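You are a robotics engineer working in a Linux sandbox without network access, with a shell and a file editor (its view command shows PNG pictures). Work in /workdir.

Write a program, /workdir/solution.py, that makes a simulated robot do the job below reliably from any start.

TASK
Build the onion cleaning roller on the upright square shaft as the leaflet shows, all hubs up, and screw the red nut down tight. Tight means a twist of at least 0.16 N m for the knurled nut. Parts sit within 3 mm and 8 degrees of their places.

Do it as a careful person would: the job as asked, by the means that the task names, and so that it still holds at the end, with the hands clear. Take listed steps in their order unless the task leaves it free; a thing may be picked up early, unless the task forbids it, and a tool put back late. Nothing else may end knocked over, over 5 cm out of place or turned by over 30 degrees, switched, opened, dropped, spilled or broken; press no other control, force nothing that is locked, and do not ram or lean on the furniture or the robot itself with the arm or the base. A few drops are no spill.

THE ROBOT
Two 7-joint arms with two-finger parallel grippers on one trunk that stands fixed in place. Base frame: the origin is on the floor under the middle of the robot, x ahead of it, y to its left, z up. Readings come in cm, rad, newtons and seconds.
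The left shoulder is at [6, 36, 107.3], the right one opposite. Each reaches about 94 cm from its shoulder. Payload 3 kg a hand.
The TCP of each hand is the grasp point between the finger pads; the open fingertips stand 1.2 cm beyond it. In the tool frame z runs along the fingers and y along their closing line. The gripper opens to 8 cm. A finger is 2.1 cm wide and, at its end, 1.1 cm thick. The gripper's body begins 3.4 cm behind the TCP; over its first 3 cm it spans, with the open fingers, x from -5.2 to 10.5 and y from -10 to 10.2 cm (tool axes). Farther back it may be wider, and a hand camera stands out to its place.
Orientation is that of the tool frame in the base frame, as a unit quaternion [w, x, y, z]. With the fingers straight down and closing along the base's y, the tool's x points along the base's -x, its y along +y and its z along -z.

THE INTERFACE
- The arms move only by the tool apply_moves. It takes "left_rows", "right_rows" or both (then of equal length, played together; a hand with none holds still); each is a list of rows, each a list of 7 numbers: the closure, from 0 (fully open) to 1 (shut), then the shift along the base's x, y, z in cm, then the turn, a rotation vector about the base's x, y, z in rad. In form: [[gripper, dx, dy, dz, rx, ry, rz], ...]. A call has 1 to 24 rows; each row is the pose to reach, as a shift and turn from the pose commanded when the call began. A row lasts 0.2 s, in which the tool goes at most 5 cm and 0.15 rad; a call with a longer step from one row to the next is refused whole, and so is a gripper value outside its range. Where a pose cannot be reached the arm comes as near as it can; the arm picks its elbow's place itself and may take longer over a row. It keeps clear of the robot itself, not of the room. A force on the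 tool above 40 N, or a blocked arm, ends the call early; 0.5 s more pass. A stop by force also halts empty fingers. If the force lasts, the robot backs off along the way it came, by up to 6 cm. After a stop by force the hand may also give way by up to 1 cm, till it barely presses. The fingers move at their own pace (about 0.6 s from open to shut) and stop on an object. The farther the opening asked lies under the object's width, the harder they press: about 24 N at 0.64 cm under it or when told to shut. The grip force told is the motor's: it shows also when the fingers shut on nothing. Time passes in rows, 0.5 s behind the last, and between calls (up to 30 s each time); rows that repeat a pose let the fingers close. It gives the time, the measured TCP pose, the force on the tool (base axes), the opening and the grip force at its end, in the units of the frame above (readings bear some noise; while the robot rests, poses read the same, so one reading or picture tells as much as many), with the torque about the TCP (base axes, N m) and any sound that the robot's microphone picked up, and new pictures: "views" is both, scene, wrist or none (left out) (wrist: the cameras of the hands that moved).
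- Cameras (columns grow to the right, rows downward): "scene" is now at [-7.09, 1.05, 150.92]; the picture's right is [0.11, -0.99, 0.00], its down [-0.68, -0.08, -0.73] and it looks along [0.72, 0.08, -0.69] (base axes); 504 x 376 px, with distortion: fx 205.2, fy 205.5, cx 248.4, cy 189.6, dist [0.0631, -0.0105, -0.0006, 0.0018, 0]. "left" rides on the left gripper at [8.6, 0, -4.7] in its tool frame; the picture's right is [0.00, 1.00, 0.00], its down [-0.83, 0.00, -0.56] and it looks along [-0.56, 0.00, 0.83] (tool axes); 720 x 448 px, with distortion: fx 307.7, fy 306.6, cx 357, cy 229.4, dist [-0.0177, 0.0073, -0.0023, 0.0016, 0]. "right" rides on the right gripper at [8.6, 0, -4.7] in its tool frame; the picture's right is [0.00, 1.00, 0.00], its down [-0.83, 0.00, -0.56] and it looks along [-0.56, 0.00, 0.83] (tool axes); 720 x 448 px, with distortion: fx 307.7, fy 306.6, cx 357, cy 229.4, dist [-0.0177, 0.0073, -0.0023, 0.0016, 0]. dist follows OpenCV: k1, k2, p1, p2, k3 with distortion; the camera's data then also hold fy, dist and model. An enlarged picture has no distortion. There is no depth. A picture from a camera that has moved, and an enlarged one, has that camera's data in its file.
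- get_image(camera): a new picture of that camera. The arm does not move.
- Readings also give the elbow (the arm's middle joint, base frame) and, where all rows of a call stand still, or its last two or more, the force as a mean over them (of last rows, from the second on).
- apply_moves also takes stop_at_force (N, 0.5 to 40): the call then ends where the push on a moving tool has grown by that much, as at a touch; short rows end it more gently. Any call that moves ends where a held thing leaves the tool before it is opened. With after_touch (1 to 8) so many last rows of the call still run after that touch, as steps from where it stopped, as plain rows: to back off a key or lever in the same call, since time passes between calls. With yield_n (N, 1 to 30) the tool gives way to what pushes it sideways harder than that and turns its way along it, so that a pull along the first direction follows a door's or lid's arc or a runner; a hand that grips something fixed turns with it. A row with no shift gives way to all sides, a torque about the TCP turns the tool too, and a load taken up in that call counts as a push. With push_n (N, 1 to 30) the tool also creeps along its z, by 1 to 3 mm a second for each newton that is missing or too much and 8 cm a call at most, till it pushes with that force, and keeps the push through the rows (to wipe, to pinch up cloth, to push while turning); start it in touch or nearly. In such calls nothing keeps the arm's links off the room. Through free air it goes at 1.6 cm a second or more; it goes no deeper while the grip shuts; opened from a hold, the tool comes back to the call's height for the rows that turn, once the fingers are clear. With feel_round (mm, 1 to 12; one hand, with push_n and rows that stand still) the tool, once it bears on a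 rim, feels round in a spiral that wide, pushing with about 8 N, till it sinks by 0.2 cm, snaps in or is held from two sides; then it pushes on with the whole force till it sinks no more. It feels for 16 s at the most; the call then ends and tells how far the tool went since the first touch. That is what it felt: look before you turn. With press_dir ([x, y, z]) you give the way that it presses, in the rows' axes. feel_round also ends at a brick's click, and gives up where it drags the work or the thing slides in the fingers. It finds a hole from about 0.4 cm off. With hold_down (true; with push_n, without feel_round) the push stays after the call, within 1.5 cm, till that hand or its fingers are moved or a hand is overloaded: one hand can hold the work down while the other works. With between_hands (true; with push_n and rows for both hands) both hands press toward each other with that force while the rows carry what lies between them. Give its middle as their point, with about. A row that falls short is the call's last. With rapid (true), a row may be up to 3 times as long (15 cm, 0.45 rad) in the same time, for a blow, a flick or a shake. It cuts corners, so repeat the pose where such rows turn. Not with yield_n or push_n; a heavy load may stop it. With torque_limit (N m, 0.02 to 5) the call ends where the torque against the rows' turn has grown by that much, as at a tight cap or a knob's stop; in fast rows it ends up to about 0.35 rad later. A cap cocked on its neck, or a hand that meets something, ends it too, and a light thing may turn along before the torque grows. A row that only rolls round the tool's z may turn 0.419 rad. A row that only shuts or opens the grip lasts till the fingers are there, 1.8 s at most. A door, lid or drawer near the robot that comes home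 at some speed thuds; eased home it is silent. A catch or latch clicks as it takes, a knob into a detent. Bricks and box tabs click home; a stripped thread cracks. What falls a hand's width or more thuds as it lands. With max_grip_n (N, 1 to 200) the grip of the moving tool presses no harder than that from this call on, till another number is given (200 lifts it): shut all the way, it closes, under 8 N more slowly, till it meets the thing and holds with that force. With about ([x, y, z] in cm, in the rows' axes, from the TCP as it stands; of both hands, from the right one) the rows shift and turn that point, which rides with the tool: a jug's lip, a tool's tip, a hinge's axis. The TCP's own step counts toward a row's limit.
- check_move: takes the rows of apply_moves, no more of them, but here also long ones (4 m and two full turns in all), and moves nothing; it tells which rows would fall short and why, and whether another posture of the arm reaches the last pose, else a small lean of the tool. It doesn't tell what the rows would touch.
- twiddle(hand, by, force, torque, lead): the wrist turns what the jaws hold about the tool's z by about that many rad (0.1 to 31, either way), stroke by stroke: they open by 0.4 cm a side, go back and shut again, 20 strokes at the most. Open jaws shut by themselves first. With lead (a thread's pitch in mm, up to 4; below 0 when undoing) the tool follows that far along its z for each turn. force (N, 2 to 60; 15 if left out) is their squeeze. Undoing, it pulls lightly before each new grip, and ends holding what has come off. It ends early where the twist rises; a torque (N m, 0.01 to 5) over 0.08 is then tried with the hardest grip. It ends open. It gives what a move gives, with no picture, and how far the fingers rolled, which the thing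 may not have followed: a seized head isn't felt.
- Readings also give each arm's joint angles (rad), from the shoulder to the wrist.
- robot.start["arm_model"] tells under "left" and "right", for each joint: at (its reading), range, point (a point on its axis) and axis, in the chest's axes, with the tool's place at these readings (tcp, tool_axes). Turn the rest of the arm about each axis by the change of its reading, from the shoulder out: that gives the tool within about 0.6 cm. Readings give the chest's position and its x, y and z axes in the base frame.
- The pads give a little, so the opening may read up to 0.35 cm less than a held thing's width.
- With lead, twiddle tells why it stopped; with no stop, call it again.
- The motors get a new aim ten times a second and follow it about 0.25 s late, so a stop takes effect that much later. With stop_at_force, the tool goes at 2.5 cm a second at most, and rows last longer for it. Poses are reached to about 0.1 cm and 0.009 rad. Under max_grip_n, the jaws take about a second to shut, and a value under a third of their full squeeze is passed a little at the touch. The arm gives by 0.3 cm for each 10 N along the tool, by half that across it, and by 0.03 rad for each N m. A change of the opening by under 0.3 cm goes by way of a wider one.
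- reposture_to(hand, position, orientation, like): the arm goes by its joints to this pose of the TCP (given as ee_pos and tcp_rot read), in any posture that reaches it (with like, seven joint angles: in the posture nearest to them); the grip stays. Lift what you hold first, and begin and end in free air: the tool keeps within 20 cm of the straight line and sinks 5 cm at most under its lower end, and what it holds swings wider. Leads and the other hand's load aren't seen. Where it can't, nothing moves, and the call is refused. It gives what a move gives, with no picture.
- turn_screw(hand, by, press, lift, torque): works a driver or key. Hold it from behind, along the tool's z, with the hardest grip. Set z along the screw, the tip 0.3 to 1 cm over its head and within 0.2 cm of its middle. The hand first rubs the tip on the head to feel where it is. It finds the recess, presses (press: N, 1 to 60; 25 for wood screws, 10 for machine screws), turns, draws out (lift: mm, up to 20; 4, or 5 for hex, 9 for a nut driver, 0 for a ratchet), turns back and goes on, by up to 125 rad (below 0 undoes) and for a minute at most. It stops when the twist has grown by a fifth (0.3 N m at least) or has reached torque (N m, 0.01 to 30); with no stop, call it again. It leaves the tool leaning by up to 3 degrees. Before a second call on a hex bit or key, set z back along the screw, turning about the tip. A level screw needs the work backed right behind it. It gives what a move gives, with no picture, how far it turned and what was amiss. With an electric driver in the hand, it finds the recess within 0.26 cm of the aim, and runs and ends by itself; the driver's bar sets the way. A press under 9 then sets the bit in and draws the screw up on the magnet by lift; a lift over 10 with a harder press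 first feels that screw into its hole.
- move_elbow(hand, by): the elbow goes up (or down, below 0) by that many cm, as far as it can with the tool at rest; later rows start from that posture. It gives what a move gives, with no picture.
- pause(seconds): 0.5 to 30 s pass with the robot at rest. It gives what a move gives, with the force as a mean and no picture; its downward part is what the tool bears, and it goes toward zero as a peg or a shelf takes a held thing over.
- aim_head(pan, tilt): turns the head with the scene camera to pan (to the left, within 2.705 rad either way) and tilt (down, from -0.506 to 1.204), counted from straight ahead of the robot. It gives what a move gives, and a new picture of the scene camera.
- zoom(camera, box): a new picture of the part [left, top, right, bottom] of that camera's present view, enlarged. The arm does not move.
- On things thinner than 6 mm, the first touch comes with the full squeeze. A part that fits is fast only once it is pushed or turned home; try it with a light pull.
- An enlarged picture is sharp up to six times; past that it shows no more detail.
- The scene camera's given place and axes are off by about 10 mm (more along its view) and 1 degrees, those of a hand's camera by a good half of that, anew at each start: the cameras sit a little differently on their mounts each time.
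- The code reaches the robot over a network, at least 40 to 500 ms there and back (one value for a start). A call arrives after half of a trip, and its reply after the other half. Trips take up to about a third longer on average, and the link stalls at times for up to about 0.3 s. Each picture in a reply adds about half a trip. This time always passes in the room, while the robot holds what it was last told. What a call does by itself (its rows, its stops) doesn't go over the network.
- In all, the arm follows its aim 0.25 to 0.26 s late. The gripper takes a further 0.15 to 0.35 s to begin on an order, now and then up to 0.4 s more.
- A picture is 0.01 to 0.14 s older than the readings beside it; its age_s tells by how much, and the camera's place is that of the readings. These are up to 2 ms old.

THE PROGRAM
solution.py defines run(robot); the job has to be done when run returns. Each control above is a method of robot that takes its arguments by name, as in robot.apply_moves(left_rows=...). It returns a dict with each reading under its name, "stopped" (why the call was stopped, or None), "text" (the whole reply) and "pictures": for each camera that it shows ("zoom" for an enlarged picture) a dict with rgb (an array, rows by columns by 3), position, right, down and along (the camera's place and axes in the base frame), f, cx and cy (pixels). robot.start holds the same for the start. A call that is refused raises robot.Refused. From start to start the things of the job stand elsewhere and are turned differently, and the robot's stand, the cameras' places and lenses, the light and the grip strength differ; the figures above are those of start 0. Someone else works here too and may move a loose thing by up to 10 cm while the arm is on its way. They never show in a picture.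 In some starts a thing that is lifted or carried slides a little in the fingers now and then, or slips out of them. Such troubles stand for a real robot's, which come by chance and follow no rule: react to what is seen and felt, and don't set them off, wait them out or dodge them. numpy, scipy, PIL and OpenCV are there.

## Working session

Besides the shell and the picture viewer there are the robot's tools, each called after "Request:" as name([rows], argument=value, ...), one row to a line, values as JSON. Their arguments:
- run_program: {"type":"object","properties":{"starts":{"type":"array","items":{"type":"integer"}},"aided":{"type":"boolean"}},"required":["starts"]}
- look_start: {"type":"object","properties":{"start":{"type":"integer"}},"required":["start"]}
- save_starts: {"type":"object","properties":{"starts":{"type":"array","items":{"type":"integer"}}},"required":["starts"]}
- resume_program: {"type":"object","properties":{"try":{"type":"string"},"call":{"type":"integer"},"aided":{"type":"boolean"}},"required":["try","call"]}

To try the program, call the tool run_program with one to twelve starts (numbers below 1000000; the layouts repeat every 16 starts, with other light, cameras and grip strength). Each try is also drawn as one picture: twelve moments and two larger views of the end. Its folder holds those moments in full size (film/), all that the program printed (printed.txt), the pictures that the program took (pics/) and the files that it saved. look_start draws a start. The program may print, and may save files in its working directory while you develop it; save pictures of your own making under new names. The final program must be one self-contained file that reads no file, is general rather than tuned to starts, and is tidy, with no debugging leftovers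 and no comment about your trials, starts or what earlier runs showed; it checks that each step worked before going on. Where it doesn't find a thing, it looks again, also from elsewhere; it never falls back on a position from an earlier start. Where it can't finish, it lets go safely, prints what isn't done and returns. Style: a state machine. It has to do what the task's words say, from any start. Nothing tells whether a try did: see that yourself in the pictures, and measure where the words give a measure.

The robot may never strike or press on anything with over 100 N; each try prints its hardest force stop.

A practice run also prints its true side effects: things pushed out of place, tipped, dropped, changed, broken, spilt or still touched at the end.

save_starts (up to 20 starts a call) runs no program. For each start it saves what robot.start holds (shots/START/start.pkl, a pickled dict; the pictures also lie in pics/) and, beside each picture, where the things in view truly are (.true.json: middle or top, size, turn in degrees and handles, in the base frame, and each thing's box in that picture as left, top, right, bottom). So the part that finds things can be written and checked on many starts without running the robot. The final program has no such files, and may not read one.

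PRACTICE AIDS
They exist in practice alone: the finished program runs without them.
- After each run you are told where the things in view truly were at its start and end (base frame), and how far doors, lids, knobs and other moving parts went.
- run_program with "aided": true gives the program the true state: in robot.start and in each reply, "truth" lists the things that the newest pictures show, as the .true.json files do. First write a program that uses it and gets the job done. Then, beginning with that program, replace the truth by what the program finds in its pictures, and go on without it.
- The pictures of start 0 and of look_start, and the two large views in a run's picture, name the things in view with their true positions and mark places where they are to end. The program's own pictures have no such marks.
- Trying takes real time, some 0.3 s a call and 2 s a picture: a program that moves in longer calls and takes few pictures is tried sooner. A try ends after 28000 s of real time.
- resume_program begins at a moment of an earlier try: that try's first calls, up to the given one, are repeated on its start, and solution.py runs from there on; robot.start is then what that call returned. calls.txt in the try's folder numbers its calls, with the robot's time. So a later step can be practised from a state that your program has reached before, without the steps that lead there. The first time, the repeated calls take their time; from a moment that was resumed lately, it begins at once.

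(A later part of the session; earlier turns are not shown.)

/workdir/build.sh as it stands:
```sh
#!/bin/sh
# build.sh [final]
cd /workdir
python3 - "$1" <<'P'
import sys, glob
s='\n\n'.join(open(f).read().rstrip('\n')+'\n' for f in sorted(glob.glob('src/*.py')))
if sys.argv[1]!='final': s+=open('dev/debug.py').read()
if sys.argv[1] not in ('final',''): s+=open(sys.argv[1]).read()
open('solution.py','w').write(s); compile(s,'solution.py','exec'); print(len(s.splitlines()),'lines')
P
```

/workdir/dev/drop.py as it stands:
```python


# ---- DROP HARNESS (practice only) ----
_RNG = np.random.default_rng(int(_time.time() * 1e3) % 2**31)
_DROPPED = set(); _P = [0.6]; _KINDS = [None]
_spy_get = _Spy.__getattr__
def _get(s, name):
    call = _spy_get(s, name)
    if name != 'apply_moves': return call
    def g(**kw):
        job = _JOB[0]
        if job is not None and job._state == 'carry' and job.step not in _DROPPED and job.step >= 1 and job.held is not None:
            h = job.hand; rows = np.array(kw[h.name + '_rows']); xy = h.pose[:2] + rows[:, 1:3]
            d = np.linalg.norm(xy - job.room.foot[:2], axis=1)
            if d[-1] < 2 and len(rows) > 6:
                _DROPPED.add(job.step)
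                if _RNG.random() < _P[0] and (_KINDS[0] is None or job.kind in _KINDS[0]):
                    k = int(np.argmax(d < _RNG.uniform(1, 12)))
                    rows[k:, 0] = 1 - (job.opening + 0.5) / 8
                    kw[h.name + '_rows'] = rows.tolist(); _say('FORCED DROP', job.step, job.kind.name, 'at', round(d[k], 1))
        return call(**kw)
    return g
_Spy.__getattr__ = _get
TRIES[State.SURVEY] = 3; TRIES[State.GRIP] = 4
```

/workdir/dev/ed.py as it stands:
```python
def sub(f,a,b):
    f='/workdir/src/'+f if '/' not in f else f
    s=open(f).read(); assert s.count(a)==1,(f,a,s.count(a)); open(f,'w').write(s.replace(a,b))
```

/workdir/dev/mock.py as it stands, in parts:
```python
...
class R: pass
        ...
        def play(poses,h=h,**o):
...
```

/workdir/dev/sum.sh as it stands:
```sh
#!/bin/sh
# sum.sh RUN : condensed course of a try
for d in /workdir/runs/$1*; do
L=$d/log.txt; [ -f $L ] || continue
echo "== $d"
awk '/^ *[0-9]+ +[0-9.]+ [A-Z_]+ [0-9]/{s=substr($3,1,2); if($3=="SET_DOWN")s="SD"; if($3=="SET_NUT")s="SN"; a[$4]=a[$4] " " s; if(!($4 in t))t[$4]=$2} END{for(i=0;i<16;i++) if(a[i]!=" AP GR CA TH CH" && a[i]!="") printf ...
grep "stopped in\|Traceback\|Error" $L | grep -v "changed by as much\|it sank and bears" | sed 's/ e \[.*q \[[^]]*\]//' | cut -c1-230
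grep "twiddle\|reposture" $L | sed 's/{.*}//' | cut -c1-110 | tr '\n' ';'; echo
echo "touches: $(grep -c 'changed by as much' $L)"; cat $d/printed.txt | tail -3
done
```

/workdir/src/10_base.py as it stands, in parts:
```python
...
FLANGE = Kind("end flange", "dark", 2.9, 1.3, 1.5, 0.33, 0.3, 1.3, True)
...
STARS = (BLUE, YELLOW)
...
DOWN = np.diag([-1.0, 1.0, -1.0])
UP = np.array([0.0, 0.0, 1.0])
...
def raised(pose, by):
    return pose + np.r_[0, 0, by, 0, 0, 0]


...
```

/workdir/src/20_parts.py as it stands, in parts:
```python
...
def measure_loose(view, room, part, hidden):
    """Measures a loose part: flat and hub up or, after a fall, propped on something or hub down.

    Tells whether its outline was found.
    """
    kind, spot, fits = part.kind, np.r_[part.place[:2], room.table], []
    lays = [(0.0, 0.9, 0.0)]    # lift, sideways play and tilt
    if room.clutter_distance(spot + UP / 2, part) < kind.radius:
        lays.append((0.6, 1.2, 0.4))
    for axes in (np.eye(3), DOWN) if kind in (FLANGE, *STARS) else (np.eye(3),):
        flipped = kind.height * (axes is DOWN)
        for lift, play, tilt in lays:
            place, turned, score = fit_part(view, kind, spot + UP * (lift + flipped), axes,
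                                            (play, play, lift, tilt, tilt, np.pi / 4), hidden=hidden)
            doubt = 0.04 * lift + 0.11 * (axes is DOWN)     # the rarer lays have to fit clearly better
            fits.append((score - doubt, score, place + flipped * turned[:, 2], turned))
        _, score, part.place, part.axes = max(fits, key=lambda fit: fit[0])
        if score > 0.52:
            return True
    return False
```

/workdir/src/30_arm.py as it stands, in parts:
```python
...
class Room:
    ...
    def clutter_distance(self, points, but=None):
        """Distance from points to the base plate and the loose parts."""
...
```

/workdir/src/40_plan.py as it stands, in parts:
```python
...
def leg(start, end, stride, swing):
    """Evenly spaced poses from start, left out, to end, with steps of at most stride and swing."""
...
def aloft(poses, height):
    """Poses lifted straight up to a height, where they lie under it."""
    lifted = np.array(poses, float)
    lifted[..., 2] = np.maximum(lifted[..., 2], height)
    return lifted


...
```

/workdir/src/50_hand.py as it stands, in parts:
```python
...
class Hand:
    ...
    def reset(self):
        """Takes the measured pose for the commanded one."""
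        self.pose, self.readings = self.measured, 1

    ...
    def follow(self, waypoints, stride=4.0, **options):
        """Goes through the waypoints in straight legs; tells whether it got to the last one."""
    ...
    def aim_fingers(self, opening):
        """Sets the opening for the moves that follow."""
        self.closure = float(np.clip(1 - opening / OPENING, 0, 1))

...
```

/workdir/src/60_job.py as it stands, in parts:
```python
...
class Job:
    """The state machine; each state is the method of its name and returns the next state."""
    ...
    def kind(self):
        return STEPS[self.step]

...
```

View /workdir/v/tmp.png

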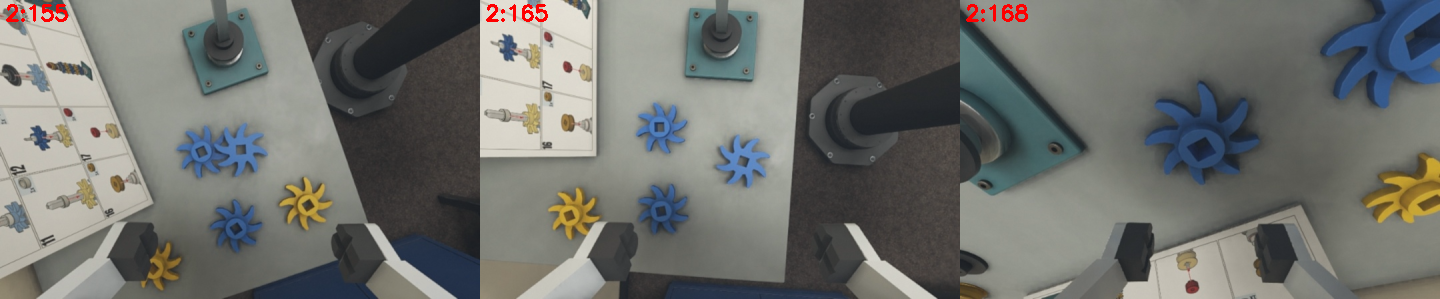

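```bash
cd /workdir; cat > /tmp/x.py <<'E'

def _probe(self, state):
    hand = self.hands[0]; _JOB[0] = self; self._state = 'probe'
    def see(tag):
        r = self.robot.get_image(camera='left'); s = self.robot.get_image(camera='scene')
        tt = {tuple(np.round(t['centre'], 1)) for q in (r, s) for t in q.get('truth') or [] if 'star' in t['name'] and t['centre'][0] < 73 and t['centre'][1] > 10}
        print(tag, hand.measured.round(2), sorted(tt))
    see('start')
    hand.aim_fingers(8); P = np.array([58.56, 24.23, 104.4, 1.04, 0, 0.2]); Q = np.array([66.1, 21.5, 78.25, 1.04, 0, 0.2])
    hand.follow([aloft(hand.pose, 104.4), P]); see('aloft')
    hand.follow([raised(P, -20)], 1); see('low')
    hand.follow([raised(P, -26.15)], 0.5, stop_at_force=6); see('near')
    hand.follow([Q], 0.5, stop_at_force=6); see('above')
    hand.follow([raised(Q, -1.2)], 0.2, stop_at_force=4); see('touch')
    d = np.r_[-7.5, 2.75, 0, 0, 0, 0]
    for k in range(2):
        hand.play([hand.pose] * 8 + leg(hand.pose, hand.pose + d / 2, 0.55, 1), push_n=4, press_dir=[0, 0, -1]); hand.reset(); see('drag')
    hand.follow([aloft(hand.pose, 95)], 2); see('up')
Job.run = lambda self: _probe(self, None)
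E
python3 dev/resume2.py 029_start2:153 /tmp/x.py
```

```text
1764 lines
029_start2 153 493.8 approach 2
```

Request:
resume_program(try="029_start2", call=153, aided=true)

```text
start 2: the program ran to its end; ended at 524 s after 27 calls; force stops 0; side effects: none; picture: runs/030_start2/film.png
truly, at the start (base frame, cm): ball bearing middle [68.1, -8.8, 74.6], turned -98.0 degrees; end flange middle [81.1, -8.5, 74.6], turned -105.0 degrees; blue star middle [62.2, 16.7, 74.9], turned -69.0 degrees; white spacer middle [58.6, -6.9, 74.5], turned -102.0 degrees; yellow star middle [63.3, 31.2, 74.9], turned -76.0 degrees; white spacer middle [59.8, -14.9, 74.5], turned -92.0 degrees; blue star middle [75.0, 31.0, 74.9], turned -75.0 degrees; white spacer middle [62.3, -20.2, 74.5], turned -113.0 degrees; yellow star middle [89.3, 32.8, 74.9], turned -64.0 degrees; white spacer middle [59.0, -28.6, 74.5], turned -102.0 degrees; blue star middle [75.9, 17.9, 74.9], turned -85.0 degrees; end flange middle [79.1, -17.8, 74.6], turned -93.0 degrees; ball bearing middle [70.2, -15.3, 74.6], turned -75.0 degrees; white spacer middle [66.2, -26.8, 74.5], turned -108.0 degrees; drive pulley middle [84.8, -25.9, 74.8], turned -65.0 degrees; knurled nut middle [75.4, -27.5, 74.8], turned 122.0 degrees
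truly, at the end (base frame, cm): ball bearing middle [67.5, 3.9, 77.0], turned -97.0 degrees; end flange middle [71.6, -13.2, 75.7], turned 116.0 degrees; blue star middle [65.0, 10.3, 75.8], turned 164.0 degrees; white spacer middle [58.6, -6.9, 74.5], turned -102.0 degrees; yellow star middle [63.3, 31.2, 74.9], turned -76.0 degrees; white spacer middle [59.8, -14.9, 74.5], turned -92.0 degrees; blue star middle [75.0, 31.0, 74.9], turned -75.0 degrees; white spacer middle [62.3, -20.2, 74.5], turned -113.0 degrees; yellow star middle [89.3, 32.8, 74.9], turned -64.0 degrees; white spacer middle [59.0, -28.6, 74.5], turned -102.0 degrees; blue star middle [75.9, 17.9, 74.9], turned -85.0 degrees; end flange middle [79.1, -17.8, 74.6], turned -93.0 degrees; ball bearing middle [70.2, -15.3, 74.6], turned -74.0 degrees; white spacer middle [66.2, -26.8, 74.5], turned -108.0 degrees; drive pulley middle [84.8, -25.9, 74.8], turned -65.0 degrees; knurled nut middle [75.4, -27.5, 74.8], turned 122.0 degrees
start [ 43.87  35.98 116.48   0.04  -0.     0.  ] [(63.3, 31.2, 74.9), (65.0, 10.3, 75.8)]
aloft [ 58.68  24.22 104.4    1.04  -0.     0.2 ] [(63.3, 31.2, 74.9), (65.0, 10.3, 75.8)]
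low [58.55 24.3  84.37  1.04  0.01  0.2 ] [(63.3, 31.2, 74.9), (65.0, 10.3, 75.8)]
near [58.47 24.26 78.28  1.04  0.01  0.2 ] [(63.3, 31.2, 74.9), (65.0, 10.3, 75.8)]
above [66.04 21.5  78.29  1.04  0.01  0.2 ] [(63.3, 31.2, 74.9), (65.0, 10.3, 75.8)]
touch [66.12 21.5  77.1   1.04  0.    0.2 ] [(63.3, 31.2, 74.9), (65.0, 10.3, 75.8)]
drag [62.5  22.94 75.38  1.04 -0.    0.19] [(63.3, 31.2, 74.9), (65.0, 10.3, 75.8)]
drag [58.65 24.31 75.37  1.04 -0.    0.2 ] [(63.3, 31.2, 74.9), (65.0, 10.3, 75.8)]
up [58.58 24.29 94.92  1.05 -0.    0.2 ] [(63.3, 31.2, 74.9), (65.0, 10.3, 75.8)]
calls 180 sim 522.8 real 38 cpu 1
```

```bash
cd /workdir; PYTHONPATH=dev python3 - <<'E'
from ed import sub
sub('20_parts.py', """    lays = [(0.0, 0.9, 0.0)]    # lift, sideways play and tilt
    if room.clutter_distance(spot + UP / 2, part) < kind.radius:
        lays.append((0.6, 1.2, 0.4))
    for axes in (np.eye(3), DOWN) if kind in (FLANGE, *STARS) else (np.eye(3),):
        flipped = kind.height * (axes is DOWN)
        for lift, play, tilt in lays:
""", """    crowded = room.clutter_distance(spot + UP / 2, part) < kind.radius
    for axes in (np.eye(3), DOWN) if kind in (FLANGE, *STARS) else (np.eye(3),):
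        flipped = kind.height * (axes is DOWN)
        for lift, play, tilt in ((0.0, 0.9, 0.0), (0.6, 1.2, 0.4)):
""")
sub('20_parts.py', """        _, score, part.place, part.axes = max(fits, key=lambda fit: fit[0])
        if score > 0.52:
            return True
""", """            _, score, part.place, part.axes = max(fits, key=lambda fit: fit[0])
            if score > 0.52 and (lift or not crowded):
                return True
""")
E
tail -22 src/20_parts.py; sed -i 's/^TRIES\[State.SURVEY\] = 3; TRIES\[State.GRIP\] = 4/TRIES[State.SURVEY] = 4/; s/_P = \[0.6\]/_P = [0.45]/' dev/drop.py; ./build.sh dev/drop.py
```

```text
    places, turned = poses(best[:1])
    return places[0], turned[0], scores.max()


def measure_loose(view, room, part, hidden):
    """Measures a loose part: flat and hub up or, after a fall, propped on something or hub down.

    Tells whether its outline was found.
    """
    kind, spot, fits = part.kind, np.r_[part.place[:2], room.table], []
    crowded = room.clutter_distance(spot + UP / 2, part) < kind.radius
    for axes in (np.eye(3), DOWN) if kind in (FLANGE, *STARS) else (np.eye(3),):
        flipped = kind.height * (axes is DOWN)
        for lift, play, tilt in ((0.0, 0.9, 0.0), (0.6, 1.2, 0.4)):
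            place, turned, score = fit_part(view, kind, spot + UP * (lift + flipped), axes,
                                            (play, play, lift, tilt, tilt, np.pi / 4), hidden=hidden)
            doubt = 0.04 * lift + 0.11 * (axes is DOWN)     # the rarer lays have to fit clearly better
            fits.append((score - doubt, score, place + flipped * turned[:, 2], turned))
            _, score, part.place, part.axes = max(fits, key=lambda fit: fit[0])
            if score > 0.52 and (lift or not crowded):
                return True
    return False
1749 lines
```

Request:
run_program(starts=[16,17,18,19,20,21,22,23], aided=true)

```text
start 16: the program ran to its end; ended at 948 s after 385 calls; force stops 0; side effects: none; picture: runs/031_start16/film.png
truly, at the start (base frame, cm): ball bearing middle [69.4, -6.5, 74.6], turned -62.0 degrees; end flange middle [78.1, -7.5, 74.6], turned -111.0 degrees; blue star middle [62.5, 18.0, 74.9], turned -75.0 degrees; white spacer middle [62.4, -7.1, 74.5], turned -69.0 degrees; yellow star middle [63.0, 34.5, 74.9], turned -83.0 degrees; white spacer middle [63.8, -14.0, 74.5], turned -104.0 degrees; blue star middle [74.4, 34.0, 74.9], turned -77.0 degrees; white spacer middle [59.9, -19.5, 74.5], turned -85.0 degrees; yellow star middle [90.1, 32.0, 74.9], turned -78.0 degrees; white spacer middle [62.6, -27.0, 74.5], turned -94.0 degrees; blue star middle [77.3, 15.4, 74.9], turned -49.0 degrees; end flange middle [79.9, -16.9, 74.6], turned -96.0 degrees; ball bearing middle [72.1, -17.5, 74.6], turned -87.0 degrees; white spacer middle [66.6, -21.5, 74.5], turned -89.0 degrees; drive pulley middle [86.4, -28.1, 74.8], turned -63.0 degrees; knurled nut middle [76.0, -28.2, 74.8], turned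 94.0 degrees
truly, at the end (base frame, cm): ball bearing middle [67.5, 4.0, 77.0], turned -62.0 degrees; end flange middle [67.5, 4.0, 78.2], turned -90.0 degrees; blue star middle [67.5, 4.0, 79.8], turned -90.0 degrees; white spacer middle [66.5, 1.2, 80.2], turned -69.0 degrees; yellow star middle [67.5, 4.0, 82.7], turned -90.0 degrees; white spacer middle [67.5, 4.1, 81.2], turned -81.0 degrees; blue star middle [67.5, 4.0, 91.3], turned -90.0 degrees; white spacer middle [67.5, 4.0, 84.1], turned -65.0 degrees; yellow star middle [67.5, 4.0, 88.4], turned -180.0 degrees; white spacer middle [67.5, 4.0, 89.9], turned -73.0 degrees; blue star middle [67.5, 4.0, 85.5], turned -90.0 degrees; end flange middle [67.5, 4.0, 92.8], turned -90.0 degrees; ball bearing middle [67.5, 4.0, 94.1], turned -64.0 degrees; white spacer middle [67.5, 4.1, 87.0], turned -105.0 degrees; drive pulley middle [86.4, -28.1, 74.8], turned -63.0 degrees; knurled nut middle [76.0, -28.2, 74.8], turned 94.0 degrees
Not done: survey did not succeed. Still to fit: white spacer, drive pulley, knurled nut.
calls 385 sim 947.5 real 1074 cpu 203

start 17: the program ran to its end; ended at 1055 s after 405 calls; force stops 0; side effects: star yellow0 on the floor; picture: runs/031_start17/film.png
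truly, at the start (base frame, cm): ball bearing middle [69.9, -9.9, 74.6], turned -73.0 degrees; end flange middle [78.5, -5.0, 74.6], turned -112.0 degrees; blue star middle [61.8, 18.7, 74.9], turned -81.0 degrees; white spacer middle [63.8, -7.5, 74.5], turned -80.0 degrees; yellow star middle [61.7, 32.5, 74.9], turned -75.0 degrees; white spacer middle [62.3, -14.7, 74.5], turned -89.0 degrees; blue star middle [73.0, 32.6, 74.9], turned -81.0 degrees; white spacer middle [59.7, -20.8, 74.5], turned -88.0 degrees; yellow star middle [85.9, 35.3, 74.9], turned -78.0 degrees; white spacer middle [62.9, -26.8, 74.5], turned -122.0 degrees; blue star middle [73.9, 17.1, 74.9], turned -82.0 degrees; end flange middle [81.4, -14.7, 74.6], turned -81.0 degrees; ball bearing middle [69.9, -19.4, 74.6], turned -76.0 degrees; white spacer middle [69.1, -28.5, 74.5], turned -102.0 degrees; drive pulley middle [89.9, -25.6, 74.8], turned -50.0 degrees; knurled nut middle [75.0, -25.6, 74.8], turned 100.0 degrees
truly, at the end (base frame, cm): ball bearing middle [71.1, -9.3, 76.1], turned -161.0 degrees; end flange middle [67.5, 4.0, 78.2], turned -90.0 degrees; blue star middle [60.5, 39.1, 74.9], turned -143.0 degrees; yellow star middle [52.9, 63.5, 0.9], turned -125.0 degrees; white spacer middle [67.5, 4.0, 84.1], turned 174.0 degrees; blue star middle [67.5, 4.0, 85.5], turned -90.0 degrees; white spacer middle [67.5, 4.1, 87.0], turned -73.0 degrees; yellow star middle [67.5, 4.0, 82.7], turned -89.0 degrees; white spacer middle [62.9, -26.8, 74.5], turned -122.0 degrees; blue star middle [67.5, 4.0, 79.8], turned -90.0 degrees; end flange middle [81.4, -14.7, 74.6], turned -81.0 degrees; ball bearing middle [67.5, 4.0, 77.0], turned -42.0 degrees; white spacer middle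 [69.1, -28.5, 74.5], turned -102.0 degrees; drive pulley middle [89.9, -25.6, 74.8], turned -50.0 degrees; knurled nut middle [75.0, -25.6, 74.8], turned 100.0 degrees
Not done: survey did not succeed. Still to fit: yellow star, white spacer, blue star, end flange, ball bearing, white spacer, drive pulley, knurled nut.
calls 405 sim 1055.3 real 1152 cpu 235

start 18: the program ran to its end; ended at 1044 s after 382 calls; force stops 0; side effects: star blue0 on the floor; picture: runs/031_start18/film.png
truly, at the start (base frame, cm): ball bearing middle [68.1, -8.8, 74.6], turned -98.0 degrees; end flange middle [81.1, -8.5, 74.6], turned -105.0 degrees; blue star middle [62.2, 16.7, 74.9], turned -69.0 degrees; white spacer middle [58.6, -6.9, 74.5], turned -102.0 degrees; yellow star middle [63.3, 31.2, 74.9], turned -76.0 degrees; white spacer middle [59.8, -14.9, 74.5], turned -92.0 degrees; blue star middle [75.0, 31.0, 74.9], turned -75.0 degrees; white spacer middle [62.3, -20.2, 74.5], turned -113.0 degrees; yellow star middle [89.3, 32.8, 74.9], turned -64.0 degrees; white spacer middle [59.0, -28.6, 74.5], turned -102.0 degrees; blue star middle [75.9, 17.9, 74.9], turned -85.0 degrees; end flange middle [79.1, -17.8, 74.6], turned -93.0 degrees; ball bearing middle [70.2, -15.3, 74.6], turned -75.0 degrees; white spacer middle [66.2, -26.8, 74.5], turned -108.0 degrees; drive pulley middle [84.8, -25.9, 74.8], turned -65.0 degrees; knurled nut middle [75.4, -27.5, 74.8], turned 122.0 degrees
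truly, at the end (base frame, cm): ball bearing middle [67.5, 4.0, 77.0], turned -104.0 degrees; end flange middle [75.0, -13.8, 74.6], turned 12.0 degrees; blue star middle [27.4, 32.7, 0.9], turned 132.0 degrees; white spacer middle [67.5, 4.0, 81.2], turned -95.0 degrees; yellow star middle [67.5, 4.0, 82.7], turned -90.0 degrees; blue star middle [67.5, 4.0, 85.5], turned -90.0 degrees; white spacer middle [67.0, 0.6, 86.0], turned -95.0 degrees; yellow star middle [67.5, 4.0, 88.4], turned -90.0 degrees; white spacer middle [67.5, 3.9, 89.9], turned -79.0 degrees; blue star middle [67.5, 4.0, 79.8], turned -90.0 degrees; end flange middle [67.5, 4.0, 78.2], turned -89.0 degrees; ball bearing middle [70.2, -15.3, 74.6], turned -76.0 degrees; white spacer middle [67.5, 4.0, 87.0], turned -84.0 degrees; drive pulley middle [84.8, -25.9, 74.8], turned -65.0 degrees; knurled nut middle [75.4, -27.5, 74.8], turned 122.0 degrees
Not done: survey did not succeed. Still to fit: blue star, end flange, ball bearing, white spacer, drive pulley, knurled nut.
calls 382 sim 1043.5 real 1206 cpu 260

start 19: the program ran to its end; ended at 890 s after 334 calls; force stops 0; side effects: star blue0 on the floor; star spacer4 on the floor; picture: runs/031_start19/film.png
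truly, at the start (base frame, cm): ball bearing middle [68.7, -8.1, 74.6], turned -83.0 degrees; end flange middle [77.9, -6.3, 74.6], turned -124.0 degrees; blue star middle [63.8, 18.6, 74.9], turned -83.0 degrees; white spacer middle [58.3, -3.1, 74.5], turned -87.0 degrees; yellow star middle [62.8, 31.2, 74.9], turned -97.0 degrees; white spacer middle [60.6, -9.0, 74.5], turned -91.0 degrees; blue star middle [75.8, 32.9, 74.9], turned -86.0 degrees; white spacer middle [58.9, -15.8, 74.5], turned -84.0 degrees; yellow star middle [92.2, 29.8, 74.9], turned -89.0 degrees; white spacer middle [61.8, -25.1, 74.5], turned -81.0 degrees; blue star middle [80.3, 21.4, 74.9], turned -82.0 degrees; end flange middle [77.8, -17.4, 74.6], turned -120.0 degrees; ball bearing middle [69.6, -16.2, 74.6], turned -102.0 degrees; white spacer middle [69.2, -26.8, 74.5], turned -125.0 degrees; drive pulley middle [91.6, -26.4, 74.8], turned -104.0 degrees; knurled nut middle [75.3, -27.8, 74.8], turned 54.0 degrees
truly, at the end (base frame, cm): ball bearing middle [67.5, 4.0, 77.0], turned -58.0 degrees; end flange middle [67.5, 4.0, 78.2], turned -91.0 degrees; white spacer middle [60.7, 7.6, 75.5], turned 46.0 degrees; yellow star middle [67.5, 4.0, 82.7], turned -90.0 degrees; blue star middle [67.5, 4.0, 85.5], turned 180.0 degrees; white spacer middle [67.5, 4.0, 84.1], turned -62.0 degrees; yellow star middle [67.5, 4.0, 88.4], turned 0.0 degrees; white spacer middle [67.5, 4.0, 87.0], turned -61.0 degrees; blue star middle [67.5, 4.0, 79.8], turned -90.0 degrees; end flange middle [77.8, -17.4, 74.6], turned -120.0 degrees; ball bearing middle [69.6, -16.2, 74.6], turned -102.0 degrees; white spacer middle [45.9, -1.9, 0.5], turned -175.0 degrees; drive pulley middle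 [91.6, -26.4, 74.8], turned -104.0 degrees; knurled nut middle [75.3, -27.8, 74.8], turned 54.0 degrees
Not done: survey did not succeed. Still to fit: white spacer, blue star, end flange, ball bearing, white spacer, drive pulley, knurled nut.
calls 334 sim 890.1 real 990 cpu 189

start 20: the program ran to its end; ended at 1022 s after 415 calls; force stops 0; side effects: star spacer3 on the floor; picture: runs/031_start20/film.png
truly, at the start (base frame, cm): ball bearing middle [69.5, -8.4, 74.6], turned -95.0 degrees; end flange middle [80.6, -4.8, 74.6], turned -79.0 degrees; blue star middle [62.9, 17.9, 74.9], turned -77.0 degrees; white spacer middle [58.5, -1.8, 74.5], turned -100.0 degrees; yellow star middle [63.3, 34.4, 74.9], turned -77.0 degrees; white spacer middle [63.2, -14.8, 74.5], turned -109.0 degrees; blue star middle [75.1, 31.0, 74.9], turned -77.0 degrees; white spacer middle [58.4, -21.3, 74.5], turned -101.0 degrees; yellow star middle [89.0, 34.9, 74.9], turned -92.0 degrees; white spacer middle [60.1, -28.1, 74.5], turned -86.0 degrees; blue star middle [78.6, 19.7, 74.9], turned -89.0 degrees; end flange middle [80.0, -20.0, 74.6], turned -102.0 degrees; ball bearing middle [71.5, -17.4, 74.6], turned -65.0 degrees; white spacer middle [70.2, -27.3, 74.5], turned -116.0 degrees; drive pulley middle [90.8, -24.3, 74.8], turned -101.0 degrees; knurled nut middle [82.4, -27.8, 74.8], turned 58.0 degrees
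truly, at the end (base frame, cm): ball bearing middle [67.5, 4.0, 77.0], turned -95.0 degrees; end flange middle [67.5, 4.0, 92.8], turned 0.0 degrees; blue star middle [67.5, 4.0, 79.8], turned -90.0 degrees; white spacer middle [67.4, 4.0, 81.2], turned -113.0 degrees; yellow star middle [67.5, 4.1, 82.7], turned -90.0 degrees; white spacer middle [67.5, 4.0, 84.1], turned -86.0 degrees; blue star middle [67.5, 4.0, 91.3], turned -89.0 degrees; white spacer middle [67.5, 4.1, 87.0], turned -72.0 degrees; yellow star middle [67.5, 4.0, 88.4], turned 0.0 degrees; white spacer middle [35.6, -39.9, 0.5], turned 59.0 degrees; blue star middle [67.5, 4.0, 85.5], turned -90.0 degrees; end flange middle [67.5, 4.0, 78.2], turned -93.0 degrees; ball bearing middle [67.4, 4.0, 94.1], turned -42.0 degrees; white spacer middle [67.5, 4.1, 89.9], turned -95.0 degrees; drive pulley middle [90.8, -24.3, 74.8], turned -101.0 degrees; knurled nut middle [82.4, -27.8, 74.8], turned 58.0 degrees
Not done: survey did not succeed. Still to fit: white spacer, drive pulley, knurled nut.
calls 415 sim 1022.2 real 1191 cpu 222

start 21: the program ran to its end; ended at 719 s after 297 calls; force stops 0; side effects: none; picture: runs/031_start21/film.png
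truly, at the start (base frame, cm): ball bearing middle [68.8, -7.9, 74.6], turned -85.0 degrees; end flange middle [78.3, -3.2, 74.6], turned -117.0 degrees; blue star middle [62.5, 16.9, 74.9], turned -72.0 degrees; white spacer middle [59.8, -4.5, 74.5], turned -98.0 degrees; yellow star middle [64.0, 33.7, 74.9], turned -93.0 degrees; white spacer middle [60.3, -9.7, 74.5], turned -109.0 degrees; blue star middle [75.4, 33.4, 74.9], turned -70.0 degrees; white spacer middle [57.9, -15.8, 74.5], turned -94.0 degrees; yellow star middle [87.9, 34.6, 74.9], turned -93.0 degrees; white spacer middle [61.6, -26.4, 74.5], turned -139.0 degrees; blue star middle [77.9, 18.9, 74.9], turned -51.0 degrees; end flange middle [77.6, -14.2, 74.6], turned -109.0 degrees; ball bearing middle [69.9, -19.6, 74.6], turned -89.0 degrees; white spacer middle [77.6, -24.7, 74.5], turned -79.0 degrees; drive pulley middle [84.9, -28.4, 74.8], turned -69.0 degrees; knurled nut middle [68.1, -13.7, 74.8], turned 82.0 degrees
truly, at the end (base frame, cm): ball bearing middle [67.5, 4.0, 77.0], turned -85.0 degrees; end flange middle [67.5, 4.0, 78.2], turned -90.0 degrees; blue star middle [67.5, 4.0, 79.8], turned -90.0 degrees; white spacer middle [67.5, 3.9, 81.2], turned -101.0 degrees; yellow star middle [67.5, 4.0, 82.7], turned -89.0 degrees; white spacer middle [67.5, 4.0, 84.1], turned -108.0 degrees; blue star middle [67.5, 4.0, 85.5], turned -90.0 degrees; white spacer middle [67.5, 4.0, 87.0], turned -74.0 degrees; yellow star middle [67.5, 4.0, 88.4], turned -90.0 degrees; white spacer middle [61.6, -26.4, 74.5], turned -139.0 degrees; blue star middle [101.9, 32.2, 77.9], turned -165.0 degrees; end flange middle [77.6, -14.3, 74.6], turned -109.0 degrees; ball bearing middle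 [69.9, -19.6, 74.6], turned -89.0 degrees; white spacer middle [67.5, 4.1, 89.9], turned -155.0 degrees; drive pulley middle [84.9, -28.4, 74.8], turned -69.0 degrees; knurled nut middle [68.1, -13.7, 74.8], turned 82.0 degrees
Not done: survey did not succeed. Still to fit: blue star, end flange, ball bearing, white spacer, drive pulley, knurled nut.
calls 297 sim 719.0 real 826 cpu 152

start 22: the program ran to its end; ended at 2837 s after 709 calls; force stops 0; side effects: none; picture: runs/031_start22/film.png
truly, at the start (base frame, cm): ball bearing middle [69.6, -7.0, 74.6], turned -72.0 degrees; end flange middle [77.2, -5.9, 74.6], turned -77.0 degrees; blue star middle [62.3, 17.0, 74.9], turned -71.0 degrees; white spacer middle [59.4, -3.3, 74.5], turned -72.0 degrees; yellow star middle [62.6, 30.3, 74.9], turned -85.0 degrees; white spacer middle [61.1, -9.0, 74.5], turned -83.0 degrees; blue star middle [73.9, 31.3, 74.9], turned -79.0 degrees; white spacer middle [60.4, -15.8, 74.5], turned -72.0 degrees; yellow star middle [88.8, 34.9, 74.9], turned -80.0 degrees; white spacer middle [62.3, -29.6, 74.5], turned -118.0 degrees; blue star middle [79.6, 11.3, 74.9], turned -70.0 degrees; end flange middle [79.3, -15.8, 74.6], turned -112.0 degrees; ball bearing middle [69.8, -15.5, 74.6], turned -74.0 degrees; white spacer middle [68.4, -26.9, 74.5], turned -72.0 degrees; drive pulley middle [87.9, -27.1, 74.8], turned -101.0 degrees; knurled nut middle [74.8, -24.3, 74.8], turned 106.0 degrees
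truly, at the end (base frame, cm): ball bearing middle [67.5, 4.0, 77.0], turned -70.0 degrees; end flange middle [67.5, 4.0, 92.8], turned 0.0 degrees; blue star middle [67.5, 4.0, 85.5], turned -1.0 degrees; white spacer middle [67.5, 4.0, 81.2], turned -72.0 degrees; yellow star middle [67.5, 4.0, 82.7], turned -87.0 degrees; white spacer middle [67.5, 4.0, 84.1], turned 164.0 degrees; blue star middle [67.5, 4.0, 91.3], turned 88.0 degrees; white spacer middle [67.5, 4.0, 87.0], turned -45.0 degrees; yellow star middle [67.5, 4.0, 88.4], turned -90.0 degrees; white spacer middle [67.5, 4.0, 95.2], turned -103.0 degrees; blue star middle [67.5, 4.0, 79.8], turned -90.0 degrees; end flange middle [67.5, 4.0, 78.2], turned -90.0 degrees; ball bearing middle [67.5, 4.0, 94.1], turned -50.0 degrees; white spacer middle [67.6, 4.0, 89.9], turned -45.0 degrees; drive pulley middle [72.6, 1.7, 75.8], turned -34.0 degrees; knurled nut middle [74.8, -24.3, 74.8], turned 106.0 degrees
Not done: survey did not succeed. Still to fit: drive pulley, knurled nut.
calls 709 sim 2836.9 real 3718 cpu 1431

start 23: the program ran to its end; ended at 1542 s after 551 calls; force stops 0; side effects: none; picture: runs/031_start23/film.png
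truly, at the start (base frame, cm): ball bearing middle [71.2, -10.0, 74.6], turned -83.0 degrees; end flange middle [79.1, -4.5, 74.6], turned -93.0 degrees; blue star middle [62.0, 18.2, 74.9], turned -81.0 degrees; white spacer middle [65.2, -7.9, 74.5], turned -67.0 degrees; yellow star middle [62.3, 32.8, 74.9], turned -94.0 degrees; white spacer middle [59.2, -11.4, 74.5], turned -104.0 degrees; blue star middle [74.7, 31.5, 74.9], turned -65.0 degrees; white spacer middle [61.5, -19.3, 74.5], turned -79.0 degrees; yellow star middle [91.6, 33.1, 74.9], turned -70.0 degrees; white spacer middle [62.0, -24.6, 74.5], turned -89.0 degrees; blue star middle [81.0, 19.4, 74.9], turned -97.0 degrees; end flange middle [83.8, -17.1, 74.6], turned -82.0 degrees; ball bearing middle [70.2, -18.5, 74.6], turned -104.0 degrees; white spacer middle [74.3, -29.2, 74.5], turned -99.0 degrees; drive pulley middle [89.6, -27.3, 74.8], turned -70.0 degrees; knurled nut middle [80.4, -29.1, 74.8], turned 76.0 degrees
truly, at the end (base frame, cm): ball bearing middle [67.5, 4.0, 77.0], turned -61.0 degrees; end flange middle [67.5, 4.0, 78.2], turned -90.0 degrees; blue star middle [67.5, 4.0, 79.8], turned -90.0 degrees; white spacer middle [67.4, 4.0, 81.2], turned -76.0 degrees; yellow star middle [67.5, 4.0, 82.7], turned -180.0 degrees; white spacer middle [67.5, 4.0, 84.1], turned -86.0 degrees; blue star middle [67.5, 4.0, 91.3], turned -90.0 degrees; white spacer middle [67.4, 4.0, 87.0], turned -55.0 degrees; yellow star middle [67.5, 4.0, 88.4], turned -90.0 degrees; white spacer middle [67.5, 4.1, 89.9], turned 14.0 degrees; blue star middle [67.5, 4.0, 85.5], turned -90.0 degrees; end flange middle [67.5, 4.0, 92.8], turned 0.0 degrees; ball bearing middle [67.5,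 4.0, 94.1], turned -178.0 degrees; white spacer middle [68.6, -6.0, 75.5], turned 8.0 degrees; drive pulley middle [89.6, -27.3, 74.8], turned -70.0 degrees; knurled nut middle [80.4, -29.1, 74.8], turned 76.0 degrees
Not done: survey did not succeed. Still to fit: white spacer, drive pulley, knurled nut.
calls 551 sim 1541.5 real 1690 cpu 335
```

```bash
cd /workdir; for d in runs/031_*; do echo -n "$(grep -c FORCED $d/log.txt) "; done; echo; dev/sum.sh 031 | grep -v "^touches\|reposture\|^$\|^calls\|^Not done\|held thing left" | sed 's/AP GR CA TH CH/ok/g; s/AP GR CA CA CH/drop/g' | cut -c1-900
```

```text
6 4 4 4 6 2 6 7 
== /workdir/runs/031_start16
0(0): FI SU ok | 3(196): drop CH SU ok | 4(292): drop | 5(320): AP SU ok | 6(378): drop CH SU ok | 7(485): AP SU drop GR CA TH CH | 8(567): drop CH SU ok | 9(688): AP SU ok | 10(747): drop | 13(846): AP SU AP SU AP SU AP SU AP | 
== /workdir/runs/031_start17
0(0): FI SU drop CH SU drop CH SU drop CH SU ok | 1(317): AP GR CA CH CH SU drop CH SU ok | 4(572): drop CH SU ok | 5(684): AP drop CH SU AP ok | 6(805): drop CH SU ok | 8(950): AP SU AP SU AP SU AP SU AP | 
== /workdir/runs/031_start18
0(0): FI SU ok | 1(113): drop CH SU AP AP AP DR AP AP TU ok | 2(384): drop CH SU ok | 3(491): drop CH SU ok | 6(681): AP SU ok | 7(738): drop CH SU ok | 9(880): AP SU ok | 10(939): AP SU AP SU AP SU AP SU AP | 
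== /workdir/runs/031_start19
0(0): FI SU ok | 2(176): drop CH SU ok | 3(286): drop CH SU ok | 5(424): AP SU ok | 6(486): AP SU ok | 7(546): AP SU ok | 8(607): drop CH SU ok | 9(735): AP SU drop CH SU AP AP SU AP SU AP | 
== /workdir/runs/031_start20
0(0): FI SU ok | 1(110): drop CH SU AP AP TU ok | 3(316): drop CH SU ok | 7(522): drop GR CA TH CH | 8(577): drop CH SU ok | 11(762): drop CH SU ok | 13(893): drop CH SU AP SU AP SU AP SU AP | 
== /workdir/runs/031_start21
0(0): FI SU ok | 6(305): drop CH SU ok | 9(488): drop CH GR CH CH SU ok | 10(616): AP SU AP SU AP SU AP SU AP | 
== /workdir/runs/031_start22
0(0): FI SU ok | 1(125): AP GR AP AP SU AP AP DR DR drop CH SU ok | 2(385): drop CH SU AP AP AP DR AP AP TU AP AP AP DR ok | 5(855): drop CH SU ok | 6(951): AP AP AP DR AP AP TU ok | 10(1290): drop CH SU AP AP TU ok | 11(1472): drop CH SU AP AP AP DR DR DR AP AP AP TU AP SU ok | 14(1933): drop CH SU AP AP DR DR DR DR DR DR SU AP SU AP AP DR DR DR DR DR DR SU AP AP DR DR DR DR DR DR | 
== /workdir/runs/031_start23
0(0): FI SU ok | 1(127): drop CH SU ok | 4(317): drop CH SU AP AP AP DR AP AP TU ok | 5(594): drop CH SU ok | 9(828): drop CH SU AP AP GR AP GR AP GR DR AP GR AP GR AP ok | 11(1105): drop CH SU ok | 12(1217): drop CH SU ok | 13(1323): drop CH SU AP AP AP DR AP SU AP SU AP AP SU AP AP AP DR AP | 
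```

```bash
cd /workdir; awk 'length>110' src/*.py; sed -n '/def list_drags/,/def plan_placing/p' src/60_job.py; rm -rf dev/src_031; cp -r src dev/src_031; ./build.sh
```

```text
    def list_drags(self, part):
        """Lists the drags that may free a part, each as (part, hand, gap to keep from the leaflet).

        The part itself comes first, then its nearest neighbours, then a tighter way to the part.
        """
        def distance(other):
            return np.linalg.norm(other.place - part.place)

        hands = [hand for hand in self.by_distance(part.place)
                 if np.linalg.norm(hand.arm.shoulder - part.place) < 99]
        near = sorted((other for other in self.room.parts if 0 < distance(other) < 20), key=distance)
        self.part = part
        self.to_drag = ([(part, hand, 0.1) for hand in hands]
                        + [(other, self.by_distance(other.place)[0], 0.3) for other in near[:2]]
                        + [(part, hand, gap) for gap in (-0.6, -1.5) for hand in hands])
        return State.DRAG if self.to_drag else State.SURVEY

    def plan_placing(self, hand, held, spot=None, square=False, part=None):
1725 lines
```

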